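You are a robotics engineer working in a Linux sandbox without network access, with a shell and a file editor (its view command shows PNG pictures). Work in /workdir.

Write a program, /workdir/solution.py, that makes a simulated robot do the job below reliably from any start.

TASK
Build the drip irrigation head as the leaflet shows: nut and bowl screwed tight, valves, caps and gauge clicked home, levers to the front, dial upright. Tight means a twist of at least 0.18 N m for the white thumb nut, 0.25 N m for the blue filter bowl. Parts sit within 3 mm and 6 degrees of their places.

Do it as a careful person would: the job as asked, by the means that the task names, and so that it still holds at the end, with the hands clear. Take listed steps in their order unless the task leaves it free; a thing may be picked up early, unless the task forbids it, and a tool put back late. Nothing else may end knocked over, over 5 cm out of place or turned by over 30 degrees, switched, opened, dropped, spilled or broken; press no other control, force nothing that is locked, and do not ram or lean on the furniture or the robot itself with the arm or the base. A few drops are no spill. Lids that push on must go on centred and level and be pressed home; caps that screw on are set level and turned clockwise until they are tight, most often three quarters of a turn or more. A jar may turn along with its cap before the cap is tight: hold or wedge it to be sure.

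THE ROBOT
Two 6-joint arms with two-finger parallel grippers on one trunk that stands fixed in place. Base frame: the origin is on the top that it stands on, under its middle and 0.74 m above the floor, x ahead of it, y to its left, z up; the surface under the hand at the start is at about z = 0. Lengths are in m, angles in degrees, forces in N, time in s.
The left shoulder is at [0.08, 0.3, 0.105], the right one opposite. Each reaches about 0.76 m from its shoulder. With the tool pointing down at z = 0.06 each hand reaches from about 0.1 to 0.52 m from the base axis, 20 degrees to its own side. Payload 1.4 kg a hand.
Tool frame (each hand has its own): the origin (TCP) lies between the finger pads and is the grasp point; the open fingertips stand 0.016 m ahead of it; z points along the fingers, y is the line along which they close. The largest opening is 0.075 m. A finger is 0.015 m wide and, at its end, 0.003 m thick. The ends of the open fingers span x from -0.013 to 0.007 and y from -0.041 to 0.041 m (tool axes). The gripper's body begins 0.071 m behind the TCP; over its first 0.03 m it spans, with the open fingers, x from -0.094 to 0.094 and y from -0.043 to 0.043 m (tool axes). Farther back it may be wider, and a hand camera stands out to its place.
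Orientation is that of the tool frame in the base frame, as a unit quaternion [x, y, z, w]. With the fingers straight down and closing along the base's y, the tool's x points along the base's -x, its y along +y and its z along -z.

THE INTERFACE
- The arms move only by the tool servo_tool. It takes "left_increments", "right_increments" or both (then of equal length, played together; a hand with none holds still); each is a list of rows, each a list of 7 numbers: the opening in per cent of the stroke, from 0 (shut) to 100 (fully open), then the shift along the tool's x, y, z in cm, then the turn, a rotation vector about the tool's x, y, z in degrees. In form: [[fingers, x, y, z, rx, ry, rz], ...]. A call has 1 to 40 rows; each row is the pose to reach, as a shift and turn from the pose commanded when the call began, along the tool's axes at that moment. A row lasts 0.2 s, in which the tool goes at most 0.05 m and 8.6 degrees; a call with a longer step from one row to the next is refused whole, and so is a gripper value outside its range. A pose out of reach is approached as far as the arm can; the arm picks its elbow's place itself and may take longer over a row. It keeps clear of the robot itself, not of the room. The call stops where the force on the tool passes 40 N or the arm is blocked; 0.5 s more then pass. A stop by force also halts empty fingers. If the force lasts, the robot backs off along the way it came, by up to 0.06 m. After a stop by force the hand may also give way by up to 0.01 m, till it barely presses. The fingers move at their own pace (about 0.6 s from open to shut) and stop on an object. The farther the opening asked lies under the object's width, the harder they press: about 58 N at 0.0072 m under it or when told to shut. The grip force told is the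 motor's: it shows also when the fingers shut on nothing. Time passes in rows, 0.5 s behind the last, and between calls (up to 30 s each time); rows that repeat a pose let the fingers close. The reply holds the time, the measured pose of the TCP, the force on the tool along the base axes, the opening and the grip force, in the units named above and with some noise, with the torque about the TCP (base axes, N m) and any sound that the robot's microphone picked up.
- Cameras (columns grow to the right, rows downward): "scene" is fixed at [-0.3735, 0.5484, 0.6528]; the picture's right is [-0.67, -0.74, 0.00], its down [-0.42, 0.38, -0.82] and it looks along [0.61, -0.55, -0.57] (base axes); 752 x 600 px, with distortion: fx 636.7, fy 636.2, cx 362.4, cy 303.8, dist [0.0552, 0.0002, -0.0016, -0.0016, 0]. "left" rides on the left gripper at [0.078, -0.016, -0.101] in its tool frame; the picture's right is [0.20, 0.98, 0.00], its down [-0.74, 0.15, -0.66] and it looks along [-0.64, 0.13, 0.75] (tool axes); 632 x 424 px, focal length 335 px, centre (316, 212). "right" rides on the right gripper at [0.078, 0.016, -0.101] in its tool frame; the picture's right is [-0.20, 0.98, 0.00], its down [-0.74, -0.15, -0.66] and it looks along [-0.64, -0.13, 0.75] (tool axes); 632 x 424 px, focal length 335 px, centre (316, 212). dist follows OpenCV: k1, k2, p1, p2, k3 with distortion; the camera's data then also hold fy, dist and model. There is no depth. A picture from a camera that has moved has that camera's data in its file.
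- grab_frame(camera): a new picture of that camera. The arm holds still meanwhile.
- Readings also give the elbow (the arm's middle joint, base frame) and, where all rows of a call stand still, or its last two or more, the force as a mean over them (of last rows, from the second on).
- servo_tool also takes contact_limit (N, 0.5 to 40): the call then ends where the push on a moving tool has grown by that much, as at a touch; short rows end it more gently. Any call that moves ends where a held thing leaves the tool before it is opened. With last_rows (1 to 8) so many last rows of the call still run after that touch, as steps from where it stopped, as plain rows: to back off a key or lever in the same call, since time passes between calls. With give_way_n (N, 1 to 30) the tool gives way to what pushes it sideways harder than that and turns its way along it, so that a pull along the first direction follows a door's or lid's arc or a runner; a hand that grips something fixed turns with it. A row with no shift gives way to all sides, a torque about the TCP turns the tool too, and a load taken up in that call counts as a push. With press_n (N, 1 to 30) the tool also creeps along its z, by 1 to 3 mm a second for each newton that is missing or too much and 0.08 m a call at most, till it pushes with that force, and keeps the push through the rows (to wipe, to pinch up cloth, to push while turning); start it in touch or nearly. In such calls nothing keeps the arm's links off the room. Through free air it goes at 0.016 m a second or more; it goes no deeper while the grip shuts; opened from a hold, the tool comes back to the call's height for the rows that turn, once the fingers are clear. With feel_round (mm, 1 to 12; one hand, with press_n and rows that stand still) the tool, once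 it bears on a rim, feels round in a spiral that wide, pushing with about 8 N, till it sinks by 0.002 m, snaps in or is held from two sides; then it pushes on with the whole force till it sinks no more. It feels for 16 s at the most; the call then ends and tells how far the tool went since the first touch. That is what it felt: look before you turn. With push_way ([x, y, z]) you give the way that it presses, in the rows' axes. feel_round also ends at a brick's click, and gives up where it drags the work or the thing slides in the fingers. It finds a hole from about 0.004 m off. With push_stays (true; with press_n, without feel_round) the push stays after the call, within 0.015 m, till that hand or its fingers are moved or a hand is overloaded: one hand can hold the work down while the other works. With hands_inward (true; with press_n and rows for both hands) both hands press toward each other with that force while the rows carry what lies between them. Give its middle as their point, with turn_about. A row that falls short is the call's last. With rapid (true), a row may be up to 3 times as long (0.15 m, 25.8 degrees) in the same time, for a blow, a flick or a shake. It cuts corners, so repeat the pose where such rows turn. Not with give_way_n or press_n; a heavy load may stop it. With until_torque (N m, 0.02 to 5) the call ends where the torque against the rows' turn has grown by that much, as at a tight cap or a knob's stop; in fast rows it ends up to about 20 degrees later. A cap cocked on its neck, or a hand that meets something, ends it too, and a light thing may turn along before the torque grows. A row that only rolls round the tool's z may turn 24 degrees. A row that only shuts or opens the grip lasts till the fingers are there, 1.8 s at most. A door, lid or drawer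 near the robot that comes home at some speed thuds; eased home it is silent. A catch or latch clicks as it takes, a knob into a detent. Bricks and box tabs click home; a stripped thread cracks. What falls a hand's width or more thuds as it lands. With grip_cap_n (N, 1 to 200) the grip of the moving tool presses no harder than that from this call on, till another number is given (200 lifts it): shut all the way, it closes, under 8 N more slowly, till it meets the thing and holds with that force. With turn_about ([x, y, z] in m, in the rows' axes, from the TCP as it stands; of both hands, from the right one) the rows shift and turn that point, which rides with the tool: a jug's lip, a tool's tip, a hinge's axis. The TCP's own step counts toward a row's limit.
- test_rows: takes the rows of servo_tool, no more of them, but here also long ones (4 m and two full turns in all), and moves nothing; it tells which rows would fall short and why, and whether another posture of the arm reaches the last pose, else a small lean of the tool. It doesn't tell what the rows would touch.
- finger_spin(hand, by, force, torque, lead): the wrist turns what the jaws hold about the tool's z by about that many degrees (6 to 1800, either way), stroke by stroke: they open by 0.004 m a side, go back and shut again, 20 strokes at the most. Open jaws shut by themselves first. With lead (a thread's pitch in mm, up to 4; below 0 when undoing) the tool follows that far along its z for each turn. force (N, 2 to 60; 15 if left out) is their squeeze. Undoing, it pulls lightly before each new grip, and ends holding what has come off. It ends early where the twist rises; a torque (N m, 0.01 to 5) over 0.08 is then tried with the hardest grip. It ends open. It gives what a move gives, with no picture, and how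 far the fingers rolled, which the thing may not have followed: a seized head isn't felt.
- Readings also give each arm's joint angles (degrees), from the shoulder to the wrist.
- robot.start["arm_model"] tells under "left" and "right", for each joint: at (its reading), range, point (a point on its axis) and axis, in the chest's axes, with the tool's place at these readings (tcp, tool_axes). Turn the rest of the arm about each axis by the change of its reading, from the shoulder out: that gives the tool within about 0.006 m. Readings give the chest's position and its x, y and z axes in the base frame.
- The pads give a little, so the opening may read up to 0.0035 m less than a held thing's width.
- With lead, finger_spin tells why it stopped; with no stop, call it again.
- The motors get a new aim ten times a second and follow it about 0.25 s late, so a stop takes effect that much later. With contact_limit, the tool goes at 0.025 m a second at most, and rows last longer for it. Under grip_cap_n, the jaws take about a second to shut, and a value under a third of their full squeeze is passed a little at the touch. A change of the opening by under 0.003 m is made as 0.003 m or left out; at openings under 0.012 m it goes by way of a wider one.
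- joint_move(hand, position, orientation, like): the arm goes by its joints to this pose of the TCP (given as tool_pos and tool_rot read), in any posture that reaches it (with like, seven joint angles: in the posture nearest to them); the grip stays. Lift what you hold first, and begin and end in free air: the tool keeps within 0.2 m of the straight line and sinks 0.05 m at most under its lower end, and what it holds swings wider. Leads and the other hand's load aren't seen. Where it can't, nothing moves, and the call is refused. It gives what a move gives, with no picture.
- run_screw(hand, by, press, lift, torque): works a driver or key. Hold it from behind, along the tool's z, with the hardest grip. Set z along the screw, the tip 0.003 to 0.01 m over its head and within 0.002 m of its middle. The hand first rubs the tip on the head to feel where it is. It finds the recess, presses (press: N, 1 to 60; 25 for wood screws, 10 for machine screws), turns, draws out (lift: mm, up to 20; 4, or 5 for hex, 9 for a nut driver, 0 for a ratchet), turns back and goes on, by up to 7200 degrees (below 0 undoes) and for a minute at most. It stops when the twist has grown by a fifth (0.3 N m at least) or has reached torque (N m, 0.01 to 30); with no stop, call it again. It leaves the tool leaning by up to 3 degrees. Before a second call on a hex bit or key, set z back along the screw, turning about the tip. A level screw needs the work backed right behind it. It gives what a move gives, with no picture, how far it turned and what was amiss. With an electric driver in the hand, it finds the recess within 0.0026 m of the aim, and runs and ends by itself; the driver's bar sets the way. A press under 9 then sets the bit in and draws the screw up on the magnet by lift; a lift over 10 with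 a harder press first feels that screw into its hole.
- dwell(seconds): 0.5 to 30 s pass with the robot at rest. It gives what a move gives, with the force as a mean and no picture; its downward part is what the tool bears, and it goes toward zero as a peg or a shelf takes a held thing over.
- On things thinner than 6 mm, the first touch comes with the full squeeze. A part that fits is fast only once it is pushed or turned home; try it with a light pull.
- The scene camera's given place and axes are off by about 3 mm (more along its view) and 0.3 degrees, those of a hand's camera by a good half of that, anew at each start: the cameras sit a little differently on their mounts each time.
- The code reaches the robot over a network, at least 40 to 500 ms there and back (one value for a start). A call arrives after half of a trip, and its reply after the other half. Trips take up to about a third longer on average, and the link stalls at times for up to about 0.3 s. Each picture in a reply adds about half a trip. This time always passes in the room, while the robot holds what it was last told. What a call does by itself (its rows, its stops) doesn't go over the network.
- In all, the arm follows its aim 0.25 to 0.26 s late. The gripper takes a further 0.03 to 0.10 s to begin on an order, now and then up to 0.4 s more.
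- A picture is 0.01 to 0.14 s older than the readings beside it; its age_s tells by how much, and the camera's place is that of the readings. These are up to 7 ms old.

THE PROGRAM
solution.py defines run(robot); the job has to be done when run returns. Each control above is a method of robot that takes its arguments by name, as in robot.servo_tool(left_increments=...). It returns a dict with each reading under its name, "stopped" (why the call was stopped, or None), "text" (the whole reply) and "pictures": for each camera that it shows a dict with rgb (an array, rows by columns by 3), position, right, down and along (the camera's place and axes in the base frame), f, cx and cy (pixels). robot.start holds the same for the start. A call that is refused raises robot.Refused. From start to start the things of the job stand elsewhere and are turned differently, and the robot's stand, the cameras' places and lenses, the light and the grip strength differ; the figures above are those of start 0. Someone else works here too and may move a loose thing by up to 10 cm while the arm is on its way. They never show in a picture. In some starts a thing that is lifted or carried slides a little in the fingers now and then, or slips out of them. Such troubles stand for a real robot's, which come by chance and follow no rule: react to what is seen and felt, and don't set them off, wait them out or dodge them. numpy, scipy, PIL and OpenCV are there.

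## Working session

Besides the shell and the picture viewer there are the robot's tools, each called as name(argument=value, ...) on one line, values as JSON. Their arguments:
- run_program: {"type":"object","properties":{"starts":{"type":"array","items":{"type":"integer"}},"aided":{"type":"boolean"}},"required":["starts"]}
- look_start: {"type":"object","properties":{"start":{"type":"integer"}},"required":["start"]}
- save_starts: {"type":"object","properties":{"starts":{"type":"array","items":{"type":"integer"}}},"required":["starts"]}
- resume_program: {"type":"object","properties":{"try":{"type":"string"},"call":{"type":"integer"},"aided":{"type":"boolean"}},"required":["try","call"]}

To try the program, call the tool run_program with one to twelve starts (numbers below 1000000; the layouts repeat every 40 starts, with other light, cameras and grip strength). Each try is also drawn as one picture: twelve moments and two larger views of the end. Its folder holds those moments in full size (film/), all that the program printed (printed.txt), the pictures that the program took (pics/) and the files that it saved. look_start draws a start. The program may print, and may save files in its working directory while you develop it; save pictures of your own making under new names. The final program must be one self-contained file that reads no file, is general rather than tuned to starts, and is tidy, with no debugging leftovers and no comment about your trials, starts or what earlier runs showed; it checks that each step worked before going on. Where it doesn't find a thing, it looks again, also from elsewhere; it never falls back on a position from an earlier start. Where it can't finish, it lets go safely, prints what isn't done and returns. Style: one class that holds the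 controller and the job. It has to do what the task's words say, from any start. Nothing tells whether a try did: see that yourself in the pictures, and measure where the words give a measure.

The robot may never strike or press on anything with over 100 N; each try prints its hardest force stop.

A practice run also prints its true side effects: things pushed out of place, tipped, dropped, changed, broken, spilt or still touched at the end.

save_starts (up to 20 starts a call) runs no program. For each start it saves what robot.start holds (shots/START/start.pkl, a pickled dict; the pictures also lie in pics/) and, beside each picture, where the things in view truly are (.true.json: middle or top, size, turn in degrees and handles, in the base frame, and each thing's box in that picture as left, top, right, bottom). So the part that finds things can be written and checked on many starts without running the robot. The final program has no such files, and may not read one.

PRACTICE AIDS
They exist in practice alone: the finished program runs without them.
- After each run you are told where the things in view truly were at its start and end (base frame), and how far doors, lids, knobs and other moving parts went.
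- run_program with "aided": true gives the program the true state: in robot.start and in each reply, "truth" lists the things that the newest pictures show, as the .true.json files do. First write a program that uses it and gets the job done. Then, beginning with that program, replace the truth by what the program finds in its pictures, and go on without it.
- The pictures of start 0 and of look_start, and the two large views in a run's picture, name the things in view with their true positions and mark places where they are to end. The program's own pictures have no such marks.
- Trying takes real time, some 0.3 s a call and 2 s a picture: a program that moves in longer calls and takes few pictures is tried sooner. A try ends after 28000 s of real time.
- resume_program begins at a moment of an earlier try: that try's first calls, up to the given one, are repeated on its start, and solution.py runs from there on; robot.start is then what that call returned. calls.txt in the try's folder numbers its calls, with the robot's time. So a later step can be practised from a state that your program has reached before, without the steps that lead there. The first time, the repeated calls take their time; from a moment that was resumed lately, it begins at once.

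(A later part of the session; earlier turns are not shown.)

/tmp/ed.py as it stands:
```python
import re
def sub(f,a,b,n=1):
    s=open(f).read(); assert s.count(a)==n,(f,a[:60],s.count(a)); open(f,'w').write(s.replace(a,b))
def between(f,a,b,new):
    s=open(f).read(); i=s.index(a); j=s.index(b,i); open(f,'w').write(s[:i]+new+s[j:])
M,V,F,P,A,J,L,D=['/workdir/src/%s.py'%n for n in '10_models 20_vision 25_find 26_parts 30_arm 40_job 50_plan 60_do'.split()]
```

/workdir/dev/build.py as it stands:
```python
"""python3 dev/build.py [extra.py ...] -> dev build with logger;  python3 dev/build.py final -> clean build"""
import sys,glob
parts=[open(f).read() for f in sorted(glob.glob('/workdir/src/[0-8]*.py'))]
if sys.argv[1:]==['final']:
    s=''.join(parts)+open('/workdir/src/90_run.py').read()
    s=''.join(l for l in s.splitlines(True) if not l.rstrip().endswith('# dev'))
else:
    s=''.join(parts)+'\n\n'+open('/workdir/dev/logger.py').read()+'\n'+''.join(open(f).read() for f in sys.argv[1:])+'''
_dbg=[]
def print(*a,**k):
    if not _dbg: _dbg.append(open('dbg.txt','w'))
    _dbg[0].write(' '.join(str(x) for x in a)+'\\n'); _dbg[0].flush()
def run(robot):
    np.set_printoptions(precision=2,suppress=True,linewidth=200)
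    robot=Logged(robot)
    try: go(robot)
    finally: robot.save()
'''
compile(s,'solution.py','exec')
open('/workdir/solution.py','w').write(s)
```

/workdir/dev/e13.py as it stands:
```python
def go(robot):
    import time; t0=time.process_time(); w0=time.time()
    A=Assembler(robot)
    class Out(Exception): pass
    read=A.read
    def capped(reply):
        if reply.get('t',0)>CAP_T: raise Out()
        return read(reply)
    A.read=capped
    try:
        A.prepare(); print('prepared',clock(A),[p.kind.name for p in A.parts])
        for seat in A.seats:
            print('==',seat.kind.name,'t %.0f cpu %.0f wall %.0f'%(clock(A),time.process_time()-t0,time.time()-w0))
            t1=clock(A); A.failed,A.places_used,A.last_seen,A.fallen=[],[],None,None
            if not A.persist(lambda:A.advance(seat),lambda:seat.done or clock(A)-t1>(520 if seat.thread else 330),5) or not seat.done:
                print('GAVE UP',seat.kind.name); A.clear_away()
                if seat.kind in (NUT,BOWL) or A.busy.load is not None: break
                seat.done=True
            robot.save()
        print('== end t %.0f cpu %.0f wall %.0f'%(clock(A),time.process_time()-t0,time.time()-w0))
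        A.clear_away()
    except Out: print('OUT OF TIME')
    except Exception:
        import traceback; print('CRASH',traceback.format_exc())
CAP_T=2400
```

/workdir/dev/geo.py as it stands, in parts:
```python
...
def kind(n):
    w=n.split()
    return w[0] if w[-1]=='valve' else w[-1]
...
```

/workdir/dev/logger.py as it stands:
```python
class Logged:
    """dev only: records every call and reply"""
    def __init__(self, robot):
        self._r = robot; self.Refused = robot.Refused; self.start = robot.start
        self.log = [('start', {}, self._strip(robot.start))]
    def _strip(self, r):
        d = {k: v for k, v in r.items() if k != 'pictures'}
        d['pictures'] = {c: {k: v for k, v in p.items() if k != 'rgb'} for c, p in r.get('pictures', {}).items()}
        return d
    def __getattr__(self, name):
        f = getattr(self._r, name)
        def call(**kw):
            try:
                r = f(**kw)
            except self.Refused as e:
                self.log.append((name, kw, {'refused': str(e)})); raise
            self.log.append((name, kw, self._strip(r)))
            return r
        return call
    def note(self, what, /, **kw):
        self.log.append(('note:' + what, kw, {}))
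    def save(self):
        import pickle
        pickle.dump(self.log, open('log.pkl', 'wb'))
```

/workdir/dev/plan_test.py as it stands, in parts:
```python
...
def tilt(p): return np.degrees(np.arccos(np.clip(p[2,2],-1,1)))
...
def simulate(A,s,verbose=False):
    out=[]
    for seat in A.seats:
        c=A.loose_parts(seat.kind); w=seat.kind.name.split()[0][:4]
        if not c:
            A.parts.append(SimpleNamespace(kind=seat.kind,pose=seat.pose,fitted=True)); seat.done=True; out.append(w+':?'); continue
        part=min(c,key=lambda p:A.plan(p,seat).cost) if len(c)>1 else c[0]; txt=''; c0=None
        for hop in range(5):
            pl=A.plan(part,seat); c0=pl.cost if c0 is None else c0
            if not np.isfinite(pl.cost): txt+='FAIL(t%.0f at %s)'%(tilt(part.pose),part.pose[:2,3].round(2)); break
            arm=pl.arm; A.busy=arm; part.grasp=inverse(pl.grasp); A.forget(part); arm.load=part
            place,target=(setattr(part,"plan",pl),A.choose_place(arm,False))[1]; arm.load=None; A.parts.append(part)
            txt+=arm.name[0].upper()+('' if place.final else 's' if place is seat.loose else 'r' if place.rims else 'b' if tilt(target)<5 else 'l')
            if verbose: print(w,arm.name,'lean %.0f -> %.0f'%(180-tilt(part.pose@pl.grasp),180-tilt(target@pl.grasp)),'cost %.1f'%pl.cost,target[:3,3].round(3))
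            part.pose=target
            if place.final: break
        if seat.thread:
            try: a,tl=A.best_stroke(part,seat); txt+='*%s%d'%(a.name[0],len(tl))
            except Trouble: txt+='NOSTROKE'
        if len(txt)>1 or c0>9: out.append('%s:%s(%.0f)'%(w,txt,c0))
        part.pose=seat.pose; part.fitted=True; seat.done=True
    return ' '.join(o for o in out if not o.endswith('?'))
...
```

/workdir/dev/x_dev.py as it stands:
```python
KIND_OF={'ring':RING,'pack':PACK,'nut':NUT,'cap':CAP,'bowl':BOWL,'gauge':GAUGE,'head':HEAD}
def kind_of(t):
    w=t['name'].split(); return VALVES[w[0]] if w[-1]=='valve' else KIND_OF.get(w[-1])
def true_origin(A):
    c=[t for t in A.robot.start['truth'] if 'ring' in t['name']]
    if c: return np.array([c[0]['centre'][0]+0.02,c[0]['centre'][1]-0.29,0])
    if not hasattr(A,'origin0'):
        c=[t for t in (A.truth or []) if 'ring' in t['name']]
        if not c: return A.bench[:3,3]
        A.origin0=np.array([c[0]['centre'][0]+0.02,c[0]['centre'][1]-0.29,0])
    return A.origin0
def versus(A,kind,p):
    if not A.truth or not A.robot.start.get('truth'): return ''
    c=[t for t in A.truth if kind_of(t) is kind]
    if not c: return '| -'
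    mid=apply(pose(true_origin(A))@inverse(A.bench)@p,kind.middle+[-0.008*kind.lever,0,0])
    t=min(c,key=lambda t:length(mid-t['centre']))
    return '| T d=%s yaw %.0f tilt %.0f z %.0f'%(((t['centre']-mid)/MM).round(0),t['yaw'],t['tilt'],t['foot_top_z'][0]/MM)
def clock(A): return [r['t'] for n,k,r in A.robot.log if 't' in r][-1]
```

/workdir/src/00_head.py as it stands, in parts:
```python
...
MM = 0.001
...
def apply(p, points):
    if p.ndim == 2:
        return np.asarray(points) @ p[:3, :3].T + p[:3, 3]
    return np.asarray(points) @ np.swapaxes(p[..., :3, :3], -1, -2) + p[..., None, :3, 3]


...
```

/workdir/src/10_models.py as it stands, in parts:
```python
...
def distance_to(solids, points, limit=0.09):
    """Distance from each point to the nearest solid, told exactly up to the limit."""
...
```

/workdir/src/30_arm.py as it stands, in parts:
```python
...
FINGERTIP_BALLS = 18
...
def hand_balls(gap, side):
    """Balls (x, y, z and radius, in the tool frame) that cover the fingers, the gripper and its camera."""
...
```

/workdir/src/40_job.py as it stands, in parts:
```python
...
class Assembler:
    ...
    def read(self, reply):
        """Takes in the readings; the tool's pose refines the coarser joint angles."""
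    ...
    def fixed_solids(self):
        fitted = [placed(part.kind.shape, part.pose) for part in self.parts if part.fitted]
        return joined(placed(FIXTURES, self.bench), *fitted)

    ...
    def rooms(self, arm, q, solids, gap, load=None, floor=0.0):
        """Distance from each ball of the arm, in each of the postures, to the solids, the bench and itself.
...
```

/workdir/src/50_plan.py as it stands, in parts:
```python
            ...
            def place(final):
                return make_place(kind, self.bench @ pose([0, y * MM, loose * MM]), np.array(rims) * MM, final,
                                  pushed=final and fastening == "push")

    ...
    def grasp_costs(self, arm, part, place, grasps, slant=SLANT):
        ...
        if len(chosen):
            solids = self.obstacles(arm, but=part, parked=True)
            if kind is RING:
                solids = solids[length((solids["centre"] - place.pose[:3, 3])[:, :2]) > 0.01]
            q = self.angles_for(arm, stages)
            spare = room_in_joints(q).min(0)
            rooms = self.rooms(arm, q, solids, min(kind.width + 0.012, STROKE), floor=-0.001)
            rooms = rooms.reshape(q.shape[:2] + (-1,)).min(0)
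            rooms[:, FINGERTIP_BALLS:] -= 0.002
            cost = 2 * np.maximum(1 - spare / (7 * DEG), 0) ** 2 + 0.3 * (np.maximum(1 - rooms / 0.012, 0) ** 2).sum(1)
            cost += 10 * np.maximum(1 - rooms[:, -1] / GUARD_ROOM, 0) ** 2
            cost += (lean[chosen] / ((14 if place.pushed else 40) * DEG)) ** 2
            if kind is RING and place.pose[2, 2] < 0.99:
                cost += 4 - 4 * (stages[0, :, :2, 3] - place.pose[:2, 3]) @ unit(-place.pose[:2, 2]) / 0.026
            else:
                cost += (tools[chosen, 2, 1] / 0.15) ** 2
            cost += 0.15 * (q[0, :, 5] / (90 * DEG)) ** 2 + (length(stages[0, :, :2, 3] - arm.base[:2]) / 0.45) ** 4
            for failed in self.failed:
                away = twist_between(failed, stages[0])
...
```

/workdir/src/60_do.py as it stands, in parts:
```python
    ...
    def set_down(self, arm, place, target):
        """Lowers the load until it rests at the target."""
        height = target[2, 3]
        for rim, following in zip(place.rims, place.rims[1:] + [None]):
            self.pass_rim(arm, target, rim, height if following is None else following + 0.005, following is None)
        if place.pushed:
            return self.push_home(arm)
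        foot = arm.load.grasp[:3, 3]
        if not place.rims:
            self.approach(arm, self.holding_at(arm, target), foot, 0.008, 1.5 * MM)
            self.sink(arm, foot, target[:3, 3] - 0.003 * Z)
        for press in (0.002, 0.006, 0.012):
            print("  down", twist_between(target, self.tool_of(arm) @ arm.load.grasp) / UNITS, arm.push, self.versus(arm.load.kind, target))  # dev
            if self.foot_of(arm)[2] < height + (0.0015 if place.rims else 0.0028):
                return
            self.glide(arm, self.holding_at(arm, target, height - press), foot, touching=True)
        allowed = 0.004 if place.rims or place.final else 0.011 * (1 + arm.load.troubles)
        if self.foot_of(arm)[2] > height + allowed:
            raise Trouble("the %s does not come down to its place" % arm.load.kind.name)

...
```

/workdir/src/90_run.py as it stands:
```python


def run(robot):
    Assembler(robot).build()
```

```bash
cd /workdir && cat src/40_job*
```

```text
# ---------------------------------------------------------------- the controller and the job

class Trouble(Exception):
    """A step that did not work."""


class Assembler:
    """Drives both arms, keeps a picture of the bench and works through the leaflet."""

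    def __init__(self, robot):
        self.robot = robot
        self.random = np.random.default_rng(1)
        self.arms = [self.make_arm("left", 1), self.make_arm("right", -1)]
        self.bench = None
        self.leaflet = joined()
        self.seats = []
        self.parts = []
        self.grasps = {kind.name: grasps_of(kind) for kind in KINDS}
        self.busy = self.arms[0]
        self.last_seen = None
        self.fallen = None
        self.trying = None
        self.failed = []
        self.places_used = []
        self.snaps = 0
        self.read(robot.start)
        for arm in self.arms:
            arm.aim, arm.home = arm.q.copy(), arm.q.copy()

    # ------------------------------------------------------------ readings and the arms' true places

    def make_arm(self, name, side):
        start = self.robot.start
        shoulder = np.array(start["arm_model"][name]["point"])
        base = np.array(start["chest position"]) + np.r_[shoulder[0, :2], shoulder[1, 2]]
        tool = pose(start[name + "_tool_pos"], Rotation.from_quat(start[name + "_tool_rot"]).as_matrix())
        view = make_view(start["pictures"][name])
        view.screens = hand_screens(tool, STROKE)
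        view.window = cv2.erode(np.uint8(~hidden_by(view, joined())), np.ones((41, 41)), borderValue=0)
        return SimpleNamespace(
            name=name, side=side, base=base, mount=inverse(tool) @ view.pose, first_view=view,
            errors=np.zeros(len(ERROR_SPREAD)), doubt=spread(ERROR_SPREAD), sightings=[], local=None,
            q=None, aim=None, home=None, lags=np.outer([-1, 1], FRICTION), way=np.zeros(6), play=np.zeros(6),
            astray=False, gap=STROKE, opening=STROKE, load=None)

    def read(self, reply):
        """Takes in the readings; the tool's pose refines the coarser joint angles."""
        weights = np.r_[[1 / (0.1 * MM)] * 3, [1 / (0.06 * DEG)] * 3]
        for arm in self.arms:
            angles = np.delete(reply[arm.name + "_joint angles"], 2) - np.array([0, 0, 0, 0, 90, 0])
            q = angles * DEG * [-arm.side, 1, 1, 1, -arm.side, -arm.side]
            tool = pose(reply[arm.name + "_tool_pos"], Rotation.from_quat(reply[arm.name + "_tool_rot"]).as_matrix())
            slopes = weights[:, None] * jacobian(arm.base, q)
            miss = weights * twist_between(forward(arm.base, q)[0], tool)
            q = q + np.linalg.solve(slopes.T @ slopes + np.eye(6) / (0.035 * DEG) ** 2, slopes.T @ miss)
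            if arm.q is not None:
                arm.play = np.clip(arm.play + (q - arm.q) / BACKLASH, -1, 1)
            arm.q, arm.gap = q, reply[arm.name + "_finger_gap"]
            arm.force = np.array(reply[arm.name + "_ft_force"])  # dev
            arm.push, arm.twist = reply[arm.name + "_ft_force"][2], reply[arm.name + "_wrist_torque"][2]
        self.snaps += "snap" in str(reply.get("heard"))
        self.truth = reply.get("truth")  # dev
        return reply

    def versus(self, kind, p):  # dev
        return versus(self, kind, p)  # dev
  # dev
    @staticmethod
    def correction(arm, q):
        """The change of frame from the plain model to the truth, with what the last picture has added."""
        stand = motion(arm.base, arm.errors[24:30])
        if arm.local is None:
            return stand
        away = length((np.reshape(q, (-1, 6))[0] - arm.local.q) * [1.5, 1.5, 1.5, 1, 1, 1])
        return motion(arm.local.pivot, arm.local.twist * np.exp(-(away / 0.9) ** 2)) @ stand

    def tool_of(self, arm, q=None):
        """Where the tool truly is, now or at those joint readings."""
        q = arm.q if q is None else q
        return self.correction(arm, q) @ forward(arm.base, true_angles(arm.errors, q, arm.play))[0]

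    def angles_for(self, arm, tools):
        """The joint readings at which the tool truly is at those poses."""
        q = backward(arm.base, tools)
        for _ in range(2):
            plain = backward(arm.base, inverse(self.correction(arm, q)) @ tools)
            q = plain - (true_angles(arm.errors, q, arm.play) - q)
        return q

    # ------------------------------------------------------------ room to move

    def other(self, arm):
        return self.arms[arm is self.arms[0]]

    def frame(self):
        """The robot's mast and the feet of its arms. They stand as far off as the hands are in their first posture."""
        shift = np.mean([self.tool_of(arm, arm.home) - forward(arm.base, arm.home)[0] for arm in self.arms], 0)[:3, 3]
        feet = [placed(ARM_FOOT, pose(arm.base * [1, 1, 0])) for arm in self.arms]
        return placed(joined(MAST, *feet), pose(shift * [1, 1, 0]))

    @staticmethod
    def arm_solids(arm, q):
        """The arm's links and then its hand."""
        stand = motion(arm.base, arm.errors[24:30])
        tool, points, _ = forward(arm.base, true_angles(arm.errors, q, arm.play))
        links = [beam(points[k] - 0.04 * unit(points[k + 1] - points[k]),
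                      points[k + 1] + 0.04 * unit(points[k + 1] - points[k]), radius)
                 for k, radius in ((1, 52), (2, 60), (3, 62))]
        return placed(joined(*links, placed(HAND, tool)), stand)

    def fixed_solids(self):
        fitted = [placed(part.kind.shape, part.pose) for part in self.parts if part.fitted]
        return joined(placed(FIXTURES, self.bench), *fitted)

    def loose_parts(self, kind=None):
        return [part for part in self.parts if not part.fitted and (kind is None or part.kind is kind)]

    def loose_solids(self, but=None):
        return joined(*[placed(part.kind.shape, part.pose) for part in self.loose_parts() if part is not but])

    def obstacles(self, arm, but=None, parked=False):
        """All that the arm has to keep clear of, with the other arm where it is or as it is when parked."""
        other = self.other(arm)
        things = joined() if self.bench is None else joined(self.fixed_solids(), self.loose_solids(but), self.leaflet)
        return joined(things, self.frame(), self.arm_solids(other, parked_posture(other) if parked else other.q))

    def rooms(self, arm, q, solids, gap, load=None, floor=0.0):
        """Distance from each ball of the arm, in each of the postures, to the solids, the bench and itself.

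        The last column holds the room that the robot's own guard leaves.
        """
        q = np.reshape(q, (-1, 6))
        tools, points, _ = forward(arm.base, true_angles(arm.errors, q, arm.play))
        stand = motion(arm.base, arm.errors[24:30])
        hand = hand_balls(gap, arm.side) if load is None else np.vstack([hand_balls(gap, arm.side), load])
        links, link_radii = link_balls(apply(stand, points))
        centres = np.concatenate([apply(stand @ tools, hand[:, :3]), links], 1)
        room = distance_to(solids, centres.reshape(-1, 3)).reshape(centres.shape[:2])
        room = np.minimum(room, centres[..., 2] - floor)
        upper = apply(stand, points[:, 1]), apply(stand, points[:, 2])
        room[:, :len(hand)] = np.minimum(room[:, :len(hand)], distance_to_line(*upper, centres[:, :len(hand)]) - 0.03)
        return np.c_[room - np.r_[hand[:, 3], link_radii], guard_room(arm, self.other(arm), q, gap)]

    def route(self, arm, goal):
        """Postures that lead to the goal through free air, if possible high over all that stands on the bench."""
        solids = self.obstacles(arm)
        load = None if arm.load is None else load_balls(arm.load.kind, arm.load.grasp)
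        gap = max(arm.gap, arm.opening)
        ends = np.array([arm.q, goal])
        end_room = self.rooms(arm, ends, solids, gap, load, 0.03).min(1)
        end_points = forward(arm.base, ends)[0][:, :3, 3]

        def shortfall(path):
            corners = np.array([arm.q] + path)
            steps = np.concatenate([np.linspace(a, b, 2 + int(np.abs(b - a).max() / (2.5 * DEG)))
                                    for a, b in zip(corners, corners[1:])])
            points = forward(arm.base, steps)[0][:, :3, 3]
            away = points[:, None] - end_points
            wanted = np.minimum((end_room - 0.002 + 0.2 * length(away)).min(1), 0.025)
            height = np.minimum((end_points[:, 2] - 0.015 + length(away[..., :2])).min(1), 0.17)
            return max((wanted - self.rooms(arm, steps, solids, gap, load, 0.03).min(1)).max(),
                       0.02 * (height - points[:, 2]).max())

        paths = [[goal]] + [[raised(arm.q, a * DEG), raised(goal, b * DEG), goal] for a, b in
                            ((8, 8), (18, 18), (8, 25), (25, 8), (30, 30), (45, 45))]
        for _ in range(40):
            vias = [raised(q, self.random.uniform(0, 45) * DEG) + self.random.normal(0, 15 * DEG, 6) for q in ends]
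            paths.append([*np.clip(vias, *EASY_RANGE), goal])
        least = np.inf, None
        for path in paths:
            missing = shortfall(path)
            if missing <= 0:
                return path
            least = min(least, (missing, path), key=lambda pair: pair[0])
        if least[0] > 0.01:
            raise Trouble("there is no free way for the %s arm" % arm.name)
        return least[1]

    # ------------------------------------------------------------ moving

    def order(self, control, **arguments):
        try:
            return self.read(getattr(self.robot, control)(**arguments))
        except self.robot.Refused as refusal:
            raise Trouble("the robot refused a move (%s)" % refusal) from refusal

    def grips_no_load(self, arm):
        """Whether the fingers have shut on nothing, or on the fixture that their load was to go over."""
        at_fixture = distance_to(self.fixed_solids(), apply(self.tool_of(arm), TIPS[None]))[0] < 0.004
        return arm.gap < (arm.load.gap - 0.006 if at_fixture and arm.load.kind is not RING else
                          min(0.4 * arm.load.gap, 0.006))

    def drive(self, arm, aims, pace=1.0, hold=1, **options):
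        """Plays joint aims as rows of the tool, and returns the last reply."""
        steps, last = [], arm.aim
        for aim in np.clip(aims, LOWEST - 0.8 * DEG, HIGHEST + 0.8 * DEG):
            tools = forward(arm.base, np.linspace(last, aim, 9))[0]
            twists = twist_between(tools[:-1], tools[1:])
            rows = 8 * max(length(twists[:, :3]).max() / 0.044, length(twists[:, 3:]).max() / (8 * DEG))
            steps += list(np.linspace(last, aim, 2 + int(rows / pace))[1:])
            last = aim
        steps += [last] * hold
        for first in range(0, len(steps), 40):
            chunk = np.array(steps[first:first + 40])
            moves = inverse(forward(arm.base, arm.aim)[0]) @ forward(arm.base, chunk)[0]
            rows = np.c_[np.full(len(chunk), 100 * arm.opening / STROKE), moves[:, :3, 3] * 100,
                         turn_vector(moves[:, :3, :3]) / DEG]
            reply = self.order("servo_tool", **{arm.name + "_increments": rows.tolist()}, **options)
            arm.aim = chunk[-1]
            self.robot.note("aim", arm=arm.name, aim=arm.aim, q=arm.q, way=arm.way)  # dev
            if reply["stopped"] or reply.get("heard"): print("    !", reply["t"], reply["stopped"], reply.get("heard"), arm.force)  # dev
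            short = "out of reach" in reply["text"]
            if reply["stopped"] or short:
                arm.aim, arm.way, arm.astray = arm.q.copy(), np.zeros(6), True
            if arm.load is not None and ("left the tool" in reply["text"] or self.grips_no_load(arm)):
                name, arm.load, self.last_seen = arm.load.kind.name, None, self.tool_of(arm)[:3, 3] * [1, 1, 0]
                raise Trouble("the %s slipped out of the fingers" % name)
            if reply["stopped"]:
                break
            if short:
                self.failed += [self.trying] * 2 * (self.trying is not None)
                self.resume_control(arm)
                raise Trouble("the %s arm fell short" % arm.name)
        return reply

    def follow(self, arm, path, pace=1.0, hold=1, touching=False, **options):
        """Goes through the postures, leading each joint by as much as its friction holds it back.

        A lead changes in a row of its own, except where the robot takes the way of a turn from the rows.
        """
        aims, start, last, lead, turned_at = [], arm.q, arm.q, arm.aim - arm.q, arm.q
        for q in path:
            moving = np.abs(q - last) > 0.03 * DEG
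            way = np.where(moving, np.sign(q - last), arm.way)
            turned_at = np.where(way != arm.way, last, turned_at)
            new_lead = np.where(moving, np.where(way > 0, arm.lags[1], arm.lags[0]), lead)
            if np.abs(q - last).max() < 15 * DEG and np.abs(new_lead - lead).max() > 0.4 * DEG and not options:
                aims.append(last + new_lead)
            aims.append(q + new_lead)
            last, lead, arm.way = q, new_lead, way
        reply = self.drive(arm, aims, pace, hold, **options)
        moved = (arm.q - turned_at) * arm.way
        arm.play = np.where(moved > 2 * BACKLASH, arm.way, arm.play)
        if not touching and not reply["stopped"]:
            lag = np.clip((arm.aim - arm.q) * arm.way, 0.2 * FRICTION, 2.6 * FRICTION) * arm.way
            running = moved > np.where(turned_at == start, 0.25, 3) * DEG
            for row, sign in enumerate((-1, 1)):
                learnt = (arm.way == sign) & (running | (np.abs(lag) > np.abs(arm.lags[row])))
                arm.lags[row] = np.where(learnt, lag, arm.lags[row])
        return reply

    def travel(self, arm, goal, opening=None):
        """Goes to that posture through free air. Fingers that are to open wider are first drawn clear."""
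        if opening is not None:
            gaps = np.arange(opening, arm.gap, -0.004)
            if any(self.rooms(arm, arm.q, self.obstacles(arm), gap).min() < 0.004 for gap in gaps):
                self.draw_back(arm)
            arm.opening = opening
        self.resume_control(arm)
        reply = self.follow(arm, self.route(arm, goal), hold=2)
        if reply["stopped"] or np.abs(arm.q - goal).max() > 8 * DEG:
            raise Trouble("the %s arm was held up on its way" % arm.name)
        self.resume_control(arm)

    def line_to(self, arm, goal, point, start=None):
        """Postures that take the tool's point straight to where the goal has it."""
        start = (self.tool_of(arm) if start is None else start) @ pose(point)
        twist = twist_between(start, goal @ pose(point))
        count = 1 + int(max(length(twist[:3]) / 0.012, length(twist[3:]) / (4 * DEG)))
        return [self.leaning(arm, nudged(start, twist * (k + 1) / count) @ pose(-point), point) for k in range(count)]

    def glide(self, arm, goal, point=PADS, pace=0.35, touching=False):
        reply = self.follow(arm, self.line_to(arm, goal, point), pace, 2, touching)
< truncated lines 276-352 >
...free = rooms[:, :-1].min(1)
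        merits = np.minimum(rooms[:, -1], GUARD_ROOM) + 2 * np.minimum(free, min(free[0], 0.005)) - 0.2 * length(aside)
        return tools[merits.argmax()]

    def drawn_back(self, arm, tool):
        """The tool's pose a hand's width up and back, from where its camera sees the place that it was at."""
        return self.lifted(arm, tool, 0.02 * Z + 0.038 * unit(Z - tool[:3, 2]))

    def set_fingers(self, arm, opening, rows=2, **options):
        arm.opening = float(np.clip(opening, 0, STROKE))
        return self.drive(arm, [arm.aim], hold=rows - 1, **options)

    def resume_control(self, arm):
        """Makes the aim of an arm that was stopped known again, if the robot can take its posture by the joints."""
        if not arm.astray:
            return
        goal = np.clip(arm.q, LOWEST, HIGHEST)
        tool = forward(arm.base, goal)[0]
        with suppress(Trouble):
            self.order("joint_move", hand=arm.name, position=tool[:3, 3].tolist(),
                       orientation=Rotation.from_matrix(tool[:3, :3]).as_quat().tolist())
            arm.aim, arm.way, arm.astray = goal, np.zeros(6), False

    # ------------------------------------------------------------ looking

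    def aim_view(self, arm, view, camera):
        view.pose = camera
        view.screens = hand_screens(camera @ inverse(nudged(arm.mount, arm.errors[30:])), arm.gap)

    def look(self, arm):
        """A picture by the hand's camera, whose place is found from the fixtures that it shows."""
        reply = self.robot.grab_frame(camera=arm.name)
        self.truth = reply.get("truth")  # dev
        view = make_view(reply["pictures"][arm.name])
        arm.q = backward(arm.base, view.pose @ inverse(arm.mount))
        guess = self.tool_of(arm) @ nudged(arm.mount, arm.errors[30:])
        pivot = guess[:3, 3] + 0.15 * guess[:3, 2]
        slopes = camera_model(arm, arm.q, arm.play, pivot)[1]
        doubt = 2 * (slopes @ arm.doubt @ slopes.T + UNEXPLAINED)
        self.aim_view(arm, view, guess)
        shape = placed(self.fixed_solids(), pose(-pivot))
        other = self.other(arm)
        view.robot = joined(self.frame(), self.arm_solids(arm, arm.q)[:1], self.arm_solids(other, other.q))
        others = joined(self.loose_solids(), view.robot, self.leaflet)
        if arm.load is not None:
            others = joined(others, placed(arm.load.kind.shape, self.tool_of(arm) @ arm.load.grasp))
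        reach = 2.5 * view.f * (np.sqrt(np.trace(doubt[3:, 3:])) + np.sqrt(np.trace(doubt[:3, :3])) / 0.25) / 2
        reach = int(np.clip(reach, 6, 66))
        fits = []
        for roll in (0, -3.5, 3.5) if reach > 30 else (0,):
            start = pose(pivot, turn(roll * DEG * guess[:3, 2]))
            fit = fit_model(view, shape, start, doubt, others, reach, (10, 6, 4, 2.5, 2) if reach > 12 else (4, 2.5, 2))
            fits.append((fit, start))
        fit, start = max(fits, key=lambda pair: pair[0].score)
        view.anchored = fit.score > 0.42 and fit.count > 60 and fit.surprise < 6
        if view.anchored:
            pull = -(fit.information + np.linalg.inv(doubt)) @ fit.drift
            arm.sightings.append((arm.q, arm.play, pivot, pose(pivot) @ inverse(start) @ guess, fit.information, pull))
            calibrate(arm)
            self.aim_view(arm, view, self.tool_of(arm) @ nudged(arm.mount, arm.errors[30:]))
        if not view.anchored or fit.surprise > 3.5: print("    look", arm.name, "score %.2f n %d reach %d surprise %.1f" % (fit.score, fit.count, reach, fit.surprise), "moved", (twist_between(pose(pivot), view.pose @ inverse(guess) @ pose(pivot)) / np.r_[[MM] * 3, [DEG] * 3]).round(1))  # dev
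        self.robot.note("look", robot=view.robot, leaflet=self.leaflet, arm=arm.name, camera=view.pose, q=arm.q, play=arm.play, gap=arm.gap, bench=self.bench, tool=self.tool_of(arm), score=fit.score, anchored=view.anchored, sighting=arm.sightings[-1] if view.anchored else None, load=None if arm.load is None else (arm.load.kind.name, arm.load.grasp), parts=[(p.kind.name, p.pose, p.fitted) for p in self.parts])  # dev
        return view

    def surroundings(self, view, but=None):
        """All that the view may show beside that part."""
        return joined(self.fixed_solids(), self.loose_solids(but), view.robot, self.leaflet)

    def viewpoints(self, arm, points):
        """Postures high over the bench, and which of the points the camera sees well from each."""
        q = self.random.uniform(np.array([-115, -35, 45, 35, -35, -110]) * DEG,
                                np.array([115, 45, 125, 86, 35, 110]) * DEG, (12000, 6))
        tools = forward(arm.base, q)[0]
        cameras = tools @ arm.mount
        keep = (tools[:, 2, 3] > 0.2) & (cameras[:, 2, 3] < 0.42) & (cameras[:, 2, 2] < -0.45)
        keep &= (arm.side * tools[:, 1, 3] > -0.05) & (np.abs(tools[:, 1, 3] - self.bench[1, 3]) < 0.7)
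        q, cameras = q[keep], cameras[keep]
        keep = self.rooms(arm, q, self.obstacles(arm, parked=True), STROKE).min(1) > 0.03
        q, cameras = q[keep], cameras[keep]
        local = apply(inverse(cameras), points)
        view = arm.first_view
        seen = sample(view.window, project(view, apply(view.pose, local))) > 0
        return q, seen & (length(local) < 0.48) & (cameras[:, None, 2, 3] > 0.58 * length(local))

    def visit(self, arm, q):
        """Looks from that posture, with open fingers and the other arm out of the way."""
        self.take_over(arm)
        self.travel(arm, q, STROKE)
        return self.look(arm)

    def look_at(self, arm, point):
        """Looks at the point from close by and aslant, or from as near as the arm has room to."""
        ways = about(2, SPINS)[:, None] @ about(1, np.arange(180, 155 if point[2] < 0.07 else 125, -10) * DEG)
        q = self.angles_for(arm, (pose(point, ways) @ pose([0.04, 0, -0.12])).reshape(-1, 4, 4))
        q = q[(room_in_joints(q) > 3 * DEG) & (self.rooms(arm, q, self.obstacles(arm), STROKE).min(1) > 0.008)]
        if not len(q):
            q, seen = self.viewpoints(arm, point[None])
            away = (forward(arm.base, q)[0] @ arm.mount)[:, :3, 3] - point
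            q = q[np.argsort(length(away) + away[:, 2] + ~seen[:, 0])[:6]]
        return self.visit(arm, q[np.argmin(length(q - arm.q) + self.random.uniform(0, 0.5, len(q)))])

    def take_over(self, arm):
        """Leaves the bench to this arm."""
        self.busy, other = arm, self.other(arm)
        if np.abs(other.q - parked_posture(other)).max() > 5 * DEG:
            self.travel(other, parked_posture(other))

    # ------------------------------------------------------------ getting its bearings

    def scene_view(self, reply):
        view = make_view(reply["pictures"]["scene"])
        view.robot = joined(self.frame(), *[self.arm_solids(arm, arm.q) for arm in self.arms])
        return view

    def find_bench(self):
        """Finds the manifold, with the rack and the ring's stand, and the leaflet in the scene camera's pictures."""
        views = [self.scene_view(self.robot.start)]
        for arm in self.arms:
            self.follow(arm, [raised(arm.q, 15 * DEG)])
        seeds = [pose([0.26, y, 0]) for y in np.arange(-0.35, 0.36, 0.14)]
        doubt = spread([0.01, 0.01, 0.002], [0.3 * DEG, 0.3 * DEG, 2 * DEG])
        for swing in (55, 5, 95, 30):
            for arm in self.arms:
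                self.travel(arm, parked_posture(arm, swing * DEG))
            views.append(self.scene_view(self.robot.grab_frame(camera="scene")))
            fits = [search_bench(view, FIXTURES, seeds, (0.12, 0.08), view.robot, doubt) for view in views[-2:]]
            fit = max(fits, key=lambda fit: fit.score * min(fit.count, 300))
            bench = pose(fit.pose[:3, 3] * [1, 1, 0], about(2, turn_vector(fit.pose[:3, :3])[2]))
            place, sure = find_leaflet(views, [hidden_by(view, view.robot) for view in views], fit.pose)
            print("bench %.2f %d leaflet %.2f" % (fit.score, fit.count, sure), place[:2, 3], turn_vector(place[:3, :3])[2] / DEG)  # dev
            if fit.score > 0.5 and fit.count > 150:
                self.bench, self.leaflet = bench, placed(LEAFLET, bench @ inverse(fit.pose) @ place)
                if sure > 0.15:
                    break
        if self.bench is None:
            raise Trouble("the manifold was not found")
        self.robot.note("bench", bench=self.bench, leaflet=bench @ inverse(fit.pose) @ place, sure=sure)  # dev

    def find_errors(self, arm):
        """Looks at the fixtures from postures that lie far apart, which shows the arm's errors."""
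        self.take_over(arm)
        marks = apply(self.bench, np.vstack([lattice([0], np.arange(-0.2, 0.31, 0.04), [0.03]), RACK_HOLES]))
        q, seen = self.viewpoints(arm, marks)
        apart = np.full(len(q), 1.3)
        for attempt in range(12):
            if len(arm.sightings) == 4:
                return
            if attempt in (4, 8) and len(arm.sightings) < 2:
                arm.errors, arm.doubt, arm.sightings, arm.local = 0 * arm.errors, spread(ERROR_SPREAD), [], None
            best = np.argmax(np.minimum(seen.sum(1), 9) / 9 + 0.5 * apart - 0.1 * length(q - arm.q))
            apart = np.minimum(apart, length(q - q[best]))
            self.visit(arm, q[best])
        if len(arm.sightings) < 2:
            raise Trouble("the %s hand's camera does not make out the manifold" % arm.name)

    # ------------------------------------------------------------ finding the parts

    def search(self, found, near=None, looks=24):
        """Looks over the bench from ever new places, at first near the point given, until found() holds."""
        if found():
            return True
        spans = [np.arange(low, high, 0.025) for low, high in BENCH_TOP.T]
        points = apply(self.bench, lattice(*spans, [0.015]))
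        points = points[distance_to(joined(self.leaflet, self.frame()), points) > 0.01]
        middle, span = (self.bench[:3, 3], 0.45) if near is None else (near, 0.12)
        worth = np.exp(-(length(points - middle) / span) ** 2) + 0.01
        options = [(arm, *self.viewpoints(arm, points)) for arm in self.arms]
        for _ in range(looks):
            merits = [seen @ worth / (3 + length(q - arm.q) + 2 * (arm is not self.busy)) for arm, q, seen in options]
            side = int(merits[1].max(initial=0) > merits[0].max(initial=0))
            (arm, q, seen), best = options[side], merits[side].argmax()
            view = self.visit(arm, q[best])
            self.take_stock(view)
            worth[seen[best]] *= np.where(in_sight(view, points[seen[best]], joined(view.robot, self.fixed_solids())),
                                          0.03, 0.5)
            seen[best] = False
            if found():
                return True
        return False

    def stations(self, kind):
        """Poses off the bare bench at which a part of that kind may stand, and those that such parts were seen at."""
        stands = [*RING_ON_STAND, *RING_ON_NECK] if kind is RING else pose(RACK_HOLES) if kind.racked else []
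        places = [place for place in self.places_used if place.kind is kind]
        rims = [np.r_[place.pose[:2, 3], rim] for place in places for rim in place.rims]
        rims += list(apply(self.bench, RACK_HOLES + 0.011 * Z)) if kind.racked else []
        caught = [p for rim in rims if kind is self.fallen for p in pose(rim - 0.003 * Z) @ COCKED]
        return ([self.bench @ stand for stand in stands] + [part.pose for part in self.loose_parts(kind)]
                + [place.pose for place in places] + caught)

    def note_part(self, view, part, fit):
        """Takes over what the fit says of a part; a turn that the view doesn't show stays as it was."""
        same = part.kind is fit.kind and angle_between(part.pose[:3, 2], fit.pose[:3, 2]) < 15 * DEG
        turned = read_turn(view, fit.kind, fit.pose)
        part.turn_known = turned is not None or same and part.turn_known
        part.pose = turned if turned is not None else turned_like(fit.pose, part.pose) if same else fit.pose
        part.kind, part.quality = fit.kind, fit.quality

    def take_stock(self, view, near=None):
        """Brings the list of loose parts up to date with the view, all over or only round the point near."""
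        def wanted(point):
            return near is None or length((point - near)[:2]) < 0.11

        def overlap(one, other):
            return distance_to(placed(one.kind.shape, one.pose), apply(other.pose, other.kind.middle[None]))[0] < 0.004

        known, unknown = self.fixed_solids(), joined(view.robot, self.leaflet)
        weigh_colours(view, self.bench, known, unknown)
        others, expected = joined(known, unknown), []
        for part in self.loose_parts():
            shape = placed(part.kind.shape, part.pose)
            outline = silhouette(view, shape, joined(others, self.loose_solids(but=part)))
            if outline.share > 0.45 and outline.whole > 0.65 and wanted(part.pose[:3, 3]):
                expected.append((part, bare_share(view, outline)))
            elif outline.whole > 0:
                mark_explained(view, shape)
        kinds = [kind for kind in KINDS if any(seat.kind is kind and not seat.done for seat in self.seats)]
        confirmed = []
        for fit in find_parts(view, kinds, self.stations, others, wanted, self.fallen):
            part = next((part for part in self.loose_parts() if overlap(part, fit) or overlap(fit, part)), None)
            if part is None:
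                part = SimpleNamespace(kind=None, pose=fit.pose, fitted=False, quality=0.0, turn_known=False)
                self.parts.append(part)
            if fit.quality * (1 if part.kind is fit.kind else 0.75) > part.quality:
                self.note_part(view, part, fit)
            confirmed.append(part)
        for part, bare in expected:
            if any(part is other for other in confirmed):
                continue
            fit = judge(view, part.kind, part.pose, joined(others, self.loose_solids(but=part)))
            if fit.score > 0.55 and fit.cover > 0.1:
                if fit.quality > part.quality:
                    self.note_part(view, part, fit)
            elif length(part.pose[:3, 3] - view.pose[:3, 3]) < 0.55:
                part.quality *= 0.85 if fit.score > 0.5 and fit.cover > 0 else 0.6
                if bare > 0.6 or part.quality < 0.3:
                    self.forget(part)

    def knows(self, part):
        return any(part is other for other in self.parts)

    def forget(self, part):
        self.parts = [other for other in self.parts if other is not part]
        self.last_seen = part.pose[:3, 3] * [1, 1, 0]

    def all_found(self):
        """Whether a part has been seen well for each seat that is still empty."""
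        return all(sum(part.quality > 0.9 for part in self.loose_parts(kind))
                   >= sum(seat.kind is kind and not seat.done for seat in self.seats) for kind in KINDS)
```

```bash
cd /workdir/dev && export OMP_NUM_THREADS=1 && (timeout 560 python3 plan_test.py $(seq 0 19) > /tmp/pt_new_a.txt 2>&1 &) ; timeout 560 python3 plan_test.py $(seq 20 39) > /tmp/pt_new_b.txt 2>&1; sleep 20; cat /tmp/pt_new_a.txt /tmp/pt_new_b.txt | cut -c1-260
```

```text
0 16 nut:L*l17(1) bowl:LlL*l17(8) 6s
1 16 nut:L*l17(1) bowl:L*l17(4) head:RbR(9) 6s
2 16 nut:L*l17(1) bowl:L*l17(4) head:RbR(9) head:RlRbR(18) 16s
3 16 nut:L*l17(2) bowl:L*l17(4) 4s
4 16 nut:L*l17(2) bowl:L*l17(4) gaug:RlR(10) 8s
5 16 nut:L*l17(1) bowl:L*l17(3) head:RbR(13) head:RlRbR(14) 14s
6 16 nut:L*r14(2) bowl:L*r16(4) head:RbR(9) head:RbR(9) 13s
7 16 nut:R*r16(2) bowl:R*r16(2) head:RbR(9) head:RlRbR(14) 11s
8 16 nut:L*l17(2) bowl:L*l17(1) head:RbR(9) 6s
9 16 nut:L*r14(2) bowl:L*r16(3) head:RbR(10) 5s
10 16 nut:L*r14(3) bowl:L*r16(4) gaug:RlRrR(22) head:RlRbR(14) 14s
11 15 nut:L*l17(2) bowl:L*l17(1) head:RbR(9) head:RlRbR(14) 17s
12 16 bowl:L*l17(1) head:RlRbR(14) 15s
13 16 nut:L*l12(1) bowl:L*l18(1) 4s
14 16 nut:L*r16(3) bowl:R*r16(3) head:RbR(10) 4s
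15 16 nut:L*l17(2) bowl:L*l17(4) gaug:L(11) head:LlLbL(14) 10s
16 16 nut:L*l17(2) bowl:L*l17(1) head:RbL(11) head:LbL(10) head:RbL(11) 8s
17 16 nut:L*l17(1) bowl:LlL*l17(8) gaug:RlLrL(19) head:RlRbR(14) 15s
18 16 nut:L*l17(2) bowl:L*l17(4) gaug:LrL(7) head:LbL(10) head:LlLbL(15) 12s
19 15 bowl:L*l17(1) yell:RlLrL(19) head:LbL(10) 7s
20 16 nut:L*l17(2) bowl:L*l17(7) head:LlLbL(14) head:LlLbL(14) 27s
21 16 bowl:L*l17(2) head:RbR(9) head:RbR(15) 13s
22 15 nut:L*l17(1) bowl:L*l17(3) head:RbR(9) head:RlRbR(25) 17s
23 16 nut:L*l17(2) bowl:L*l17(1) head:RbR(9) head:RlRbR(14) head:RlRbR(14) 27s
24 16 nut:L*l17(2) bowl:L*l17(4) gaug:LrL(12) head:RlRbR(15) 11s
25 16 nut:L*l17(2) bowl:L*l17(5) head:RbR(9) 9s
26 16 nut:R*r16(2) bowl:RlR*r16(9) 5s
27 16 nut:L*l17(1) bowl:LlL*l17(8) gree:RlRrR(18) 6s
28 15 nut:L*l17(1) bowl:L*l17(8) head:RlRbR(22) 13s
29 16 nut:L*l17(1) bowl:LlL*l17(8) head:RbR(9) head:RbR(9) head:RlRbR(14) 14s
30 16 nut:L*l12(2) bowl:L*l18(8) 4s
31 16 nut:L*l17(2) bowl:L*l17(4) 3s
32 16 bowl:R*r16(2) head:RlRbR(14) 12s
33 16 nut:L*l13(1) bowl:LbL*l17(8) gaug:R(10) head:RbR(9) 5s
34 16 nut:L*r14(2) bowl:L*r16(16) head:RbR(9) head:RbR(9) 6s
35 16 bowl:R*l17(10) head:RbR(9) 5s
36 16 nut:L*l17(1) bowl:L*l17(4) head:RbR(9) head:RlRbR(17) 17s
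37 16 nut:L*l17(2) bowl:L*l17(4) head:RbR(9) 5s
38 16 nut:L*l17(2) bowl:LlL*l17(8) head:RlRbR(14) head:RlRbR(27) 24s
39 16 nut:L*l17(1) bowl:LlL*l17(8) head:RbR(10) 8s
```

```bash
cd /workdir && python3 - <<'E'
exec(open('/tmp/ed.py').read())
sub(P,"""            rooms[:, FINGERTIP_BALLS:] -= 0.002
""","""            rooms[:, FINGERTIP_BALLS:] -= 0.002
            rooms[:, FINGERTIP_BALLS:-1] -= 0.003 * place.pushed
""")
E
cd dev && python3 - <<'E'
s=open('plan_test.py').read()
s=s.replace("""            part.pose=target
""","""            if place.pushed:
                hb=hand_balls(part.kind.width,arm.side); rm=(distance_to(A.fixed_solids(),apply(target@pl.grasp,hb[:,:3]))-hb[:,3])[FINGERTIP_BALLS:].min()
                if rm<0.006 or w=='gaug': txt+='[r%.0f l%.0f]'%(rm/MM,180-tilt(target@pl.grasp))
            part.pose=target
""")
open('plan_test.py','w').write(s)
E
export OMP_NUM_THREADS=1 && (timeout 560 python3 plan_test.py $(seq 0 19) > /tmp/pt_new_a2.txt 2>&1 &) ; timeout 560 python3 plan_test.py $(seq 20 39) > /tmp/pt_new_b2.txt 2>&1; sleep 10; cat /tmp/pt_new_a2.txt /tmp/pt_new_b2.txt | sed -E 's/ (nut|bowl):[^ ]*//g' | cut -c1-220
```

```text
0 16 gaug:L[r21 l0](2) 6s
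1 16 gaug:L[r21 l0](2) head:RbR(9) 5s
2 16 gaug:L[r9 l15](8) head:RbR(9) head:RlRbR(18) 16s
3 16 gaug:R[r14 l0](2) 4s
4 16 gaug:RlR[r11 l15](10) 7s
5 16 gaug:R[r14 l0](2) head:RbR(13) head:RlRbR(14) 14s
6 16 gaug:R[r21 l0](1) head:RbR(9) head:RbR(9) 14s
7 16 gaug:R[r21 l0](1) head:RbR(9) head:RlRbR(14) 12s
8 16 gaug:R[r14 l0](2) head:RbR(9) 6s
9 16 gaug:R[r21 l0](1) head:RbR(10) 5s
10 16 gaug:RlRrR[r21 l0](22) head:RlRbR(14) 13s
11 15 gaug:R[r14 l0](2) head:RbR(9) head:RlRbR(14) 17s
12 16 gaug:L[r21 l0](1) head:RlRbR(14) 16s
13 16 5s
14 16 gaug:R[r21 l0](1) head:RbR(10) 5s
15 16 gaug:L[r10 l25](11) head:LlLbL(14) 11s
16 16 gaug:L[r21 l0](1) head:RbL(11) head:LbL(10) head:RbL(11) 10s
17 16 gaug:RlLrL[r20 l10](19) head:RlRbR(14) 16s
18 16 gaug:LrL[r14 l0](7) head:LbL(10) head:LlLbL(15) 13s
19 15 gaug:L[r11 l15](4) yell:RlLrL(19) head:LbL(10) 8s
20 16 gaug:L[r21 l0](0) head:LlLbL(14) head:LlLbL(14) 26s
21 16 gaug:L[r21 l0](2) head:RbR(9) head:RbR(15) 12s
22 15 gaug:L[r21 l0](2) head:RbR(9) head:RlRbR(25) 17s
23 16 gaug:L[r21 l0](2) head:RbR(9) head:RlRbR(14) head:RlRbR(14) 29s
24 16 gaug:LrL[r14 l0](12) head:RlRbR(15) 11s
25 16 gaug:R[r16 l20](6) head:RbR(9) 9s
26 16 gaug:R[r21 l0](1) 5s
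27 16 gaug:L[r21 l0](1) gree:RlRrR(18) 6s
28 15 gaug:R[r14 l0](2) head:RlRbR(22) 13s
29 16 gaug:R[r14 l0](2) head:RbR(9) head:RbR(9) head:RlRbR(14) 15s
30 16 gaug:L[r21 l0](0) 5s
31 16 gaug:R[r14 l0](2) 4s
32 16 gaug:R[r21 l0](1) head:RlRbR(14) 14s
33 16 gaug:R[r29 l25](10) head:RbR(9) 6s
34 16 gaug:R[r21 l0](1) head:RbR(9) head:RbR(9) 7s
35 16 gaug:L[r14 l15](6) head:RbR(9) 6s
36 16 head:RbR(9) head:RlRbR(17) 18s
37 16 gaug:R[r14 l0](2) head:RbR(9) 5s
38 16 head:RlRbR(14) head:RlRbR(27) 28s
39 16 gaug:L[r21 l0](2) head:RbR(10) 11sTraceback (most recent call last):
  File "<stdin>", line 2, in <module>
  File "<string>", line 3, in sub
AssertionError: ('/workdir/src/26_parts.py', '            rooms[:, FINGERTIP_BALLS:] -= 0.002\n', 0)
```

```bash
cd /workdir && cat /tmp/ed.py && python3 - <<'E'
exec(open('/tmp/ed.py').read())
sub(L,"""            rooms[:, FINGERTIP_BALLS:] -= 0.002
""","""            rooms[:, FINGERTIP_BALLS:] -= 0.002
            rooms[:, FINGERTIP_BALLS:-1] -= 0.003 * place.pushed
""")
E
cd dev; export OMP_NUM_THREADS=1 && (timeout 560 python3 plan_test.py $(seq 0 19) > /tmp/pt_new_a3.txt 2>&1 &) ; timeout 560 python3 plan_test.py $(seq 20 39) > /tmp/pt_new_b3.txt 2>&1; sleep 15; diff <(cat /tmp/pt_new_a2.txt /tmp/pt_new_b2.txt | sed -E 's/ [0-9]+s$//') <(cat /tmp/pt_new_a3.txt /tmp/pt_new_b3.txt | sed -E 's/ [0-9]+s$//') | sed -E 's/ (nut|bowl):[^ ]*//g' | cut -c1-220
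```

```text
import re
def sub(f,a,b,n=1):
    s=open(f).read(); assert s.count(a)==n,(f,a[:60],s.count(a)); open(f,'w').write(s.replace(a,b))
def between(f,a,b,new):
    s=open(f).read(); i=s.index(a); j=s.index(b,i); open(f,'w').write(s[:i]+new+s[j:])
M,V,F,P,A,J,L,D=['/workdir/src/%s.py'%n for n in '10_models 20_vision 25_find 26_parts 30_arm 40_job 50_plan 60_do'.split()]
3,6c3,6
< 2 16 gaug:L[r9 l15](8) head:RbR(9) head:RlRbR(18)
< 3 16 gaug:R[r14 l0](2)
< 4 16 gaug:RlR[r11 l15](10)
< 5 16 gaug:R[r14 l0](2) head:RbR(13) head:RlRbR(14)
---
> 2 16 gaug:L[r10 l15](13) head:RbR(9) head:RlRbR(18)
> 3 16 gaug:R[r21 l0](2)
> 4 16 gaug:RlL[r14 l15](10)
> 5 16 gaug:R[r21 l0](2) head:RbR(13) head:RlRbR(14)
9c9
< 8 16 gaug:R[r14 l0](2) head:RbR(9)
---
> 8 16 gaug:R[r21 l0](2) head:RbR(9)
12c12
< 11 15 gaug:R[r14 l0](2) head:RbR(9) head:RlRbR(14)
---
> 11 15 gaug:R[r21 l0](2) head:RbR(9) head:RlRbR(14)
16c16
< 15 16 gaug:L[r10 l25](11) head:LlLbL(14)
---
> 15 16 gaug:L[r10 l15](12) head:LlLbL(14)
19c19
< 18 16 gaug:LrL[r14 l0](7) head:LbL(10) head:LlLbL(15)
---
> 18 16 gaug:LrL[r21 l0](7) head:LbL(10) head:LlLbL(15)
25c25
< 24 16 gaug:LrL[r14 l0](12) head:RlRbR(15)
---
> 24 16 gaug:LrL[r25 l5](12) head:RlRbR(15)
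29,30c29,30
< 28 15 gaug:R[r14 l0](2) head:RlRbR(22)
< 29 16 gaug:R[r14 l0](2) head:RbR(9) head:RbR(9) head:RlRbR(14)
---
> 28 15 gaug:R[r21 l0](2) head:RlRbR(22)
> 29 16 gaug:R[r21 l0](2) head:RbR(9) head:RbR(9) head:RlRbR(14)
32c32
< 31 16 gaug:R[r14 l0](2)
---
> 31 16 gaug:R[r21 l0](2)
38c38
< 37 16 gaug:R[r14 l0](2) head:RbR(9)
---
> 37 16 gaug:R[r21 l0](2) head:RbR(9)
```

```bash
cd /workdir && for s in 335 337; do d=$(ls -d runs/04[01]_start$s); echo $d; cat $d/printed.txt | head -20; done; sed -n 255,275p src/60_do.py
```

```text
runs/040_start335
Trouble: the bowl slipped out of the fingers.
Trouble: the gauge does not go in.
Trouble: the gauge does not go in.
The head is built.
runs/041_start337
Trouble: the pack slipped out of the fingers.
Trouble: the gauge does not go in.
Trouble: the gauge does not go in.
The head is built.
    def push_home(self, arm):
        """Pushes the load down, ever harder, until it clicks."""
        rest = arm.aim
        for force in range(8, 45, 4):
            if self.snaps or self.press(arm, rest, arm.load.grasp[:3, 3], force)["stopped"]:
                break
        print("  pushed", force, arm.force, self.foot_of(arm) / MM, self.versus(arm.load.kind, self.tool_of(arm) @ arm.load.grasp))  # dev
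        self.drive(arm, [rest], 0.25)
        if not self.snaps:
            raise Trouble("the %s did not click home" % arm.load.kind.name)

    def press_ring(self, part, seat):
        """Presses down the ring where it hangs cocked on the neck.

        While its high side stands over the neck, both fingertips tip that side down and draw it off the neck's top.
        Once it is all round the neck, they take the neck between them and push the ring to the shoulder.
        """
        high = np.arctan2(-part.pose[1, 2], -part.pose[0, 2])
        steep = part.pose[2, 2] < np.cos(19 * DEG)
        gap, radius, across, depth = (0.03, 0.017, 0, 0.07) if steep else (0.053, 0, 90, 0.057)
        spot = make_place(RING, pose(seat.pose[:3, 3] * [1, 1, 0] + radius * heading(high) + depth * Z))
```

```bash
cd /workdir && awk 'length>120 && !/# dev/ {print FILENAME": "FNR}' src/*.py; python3 dev/build.py dev/x_dev.py dev/e13.py
```

```text
(no output)
```

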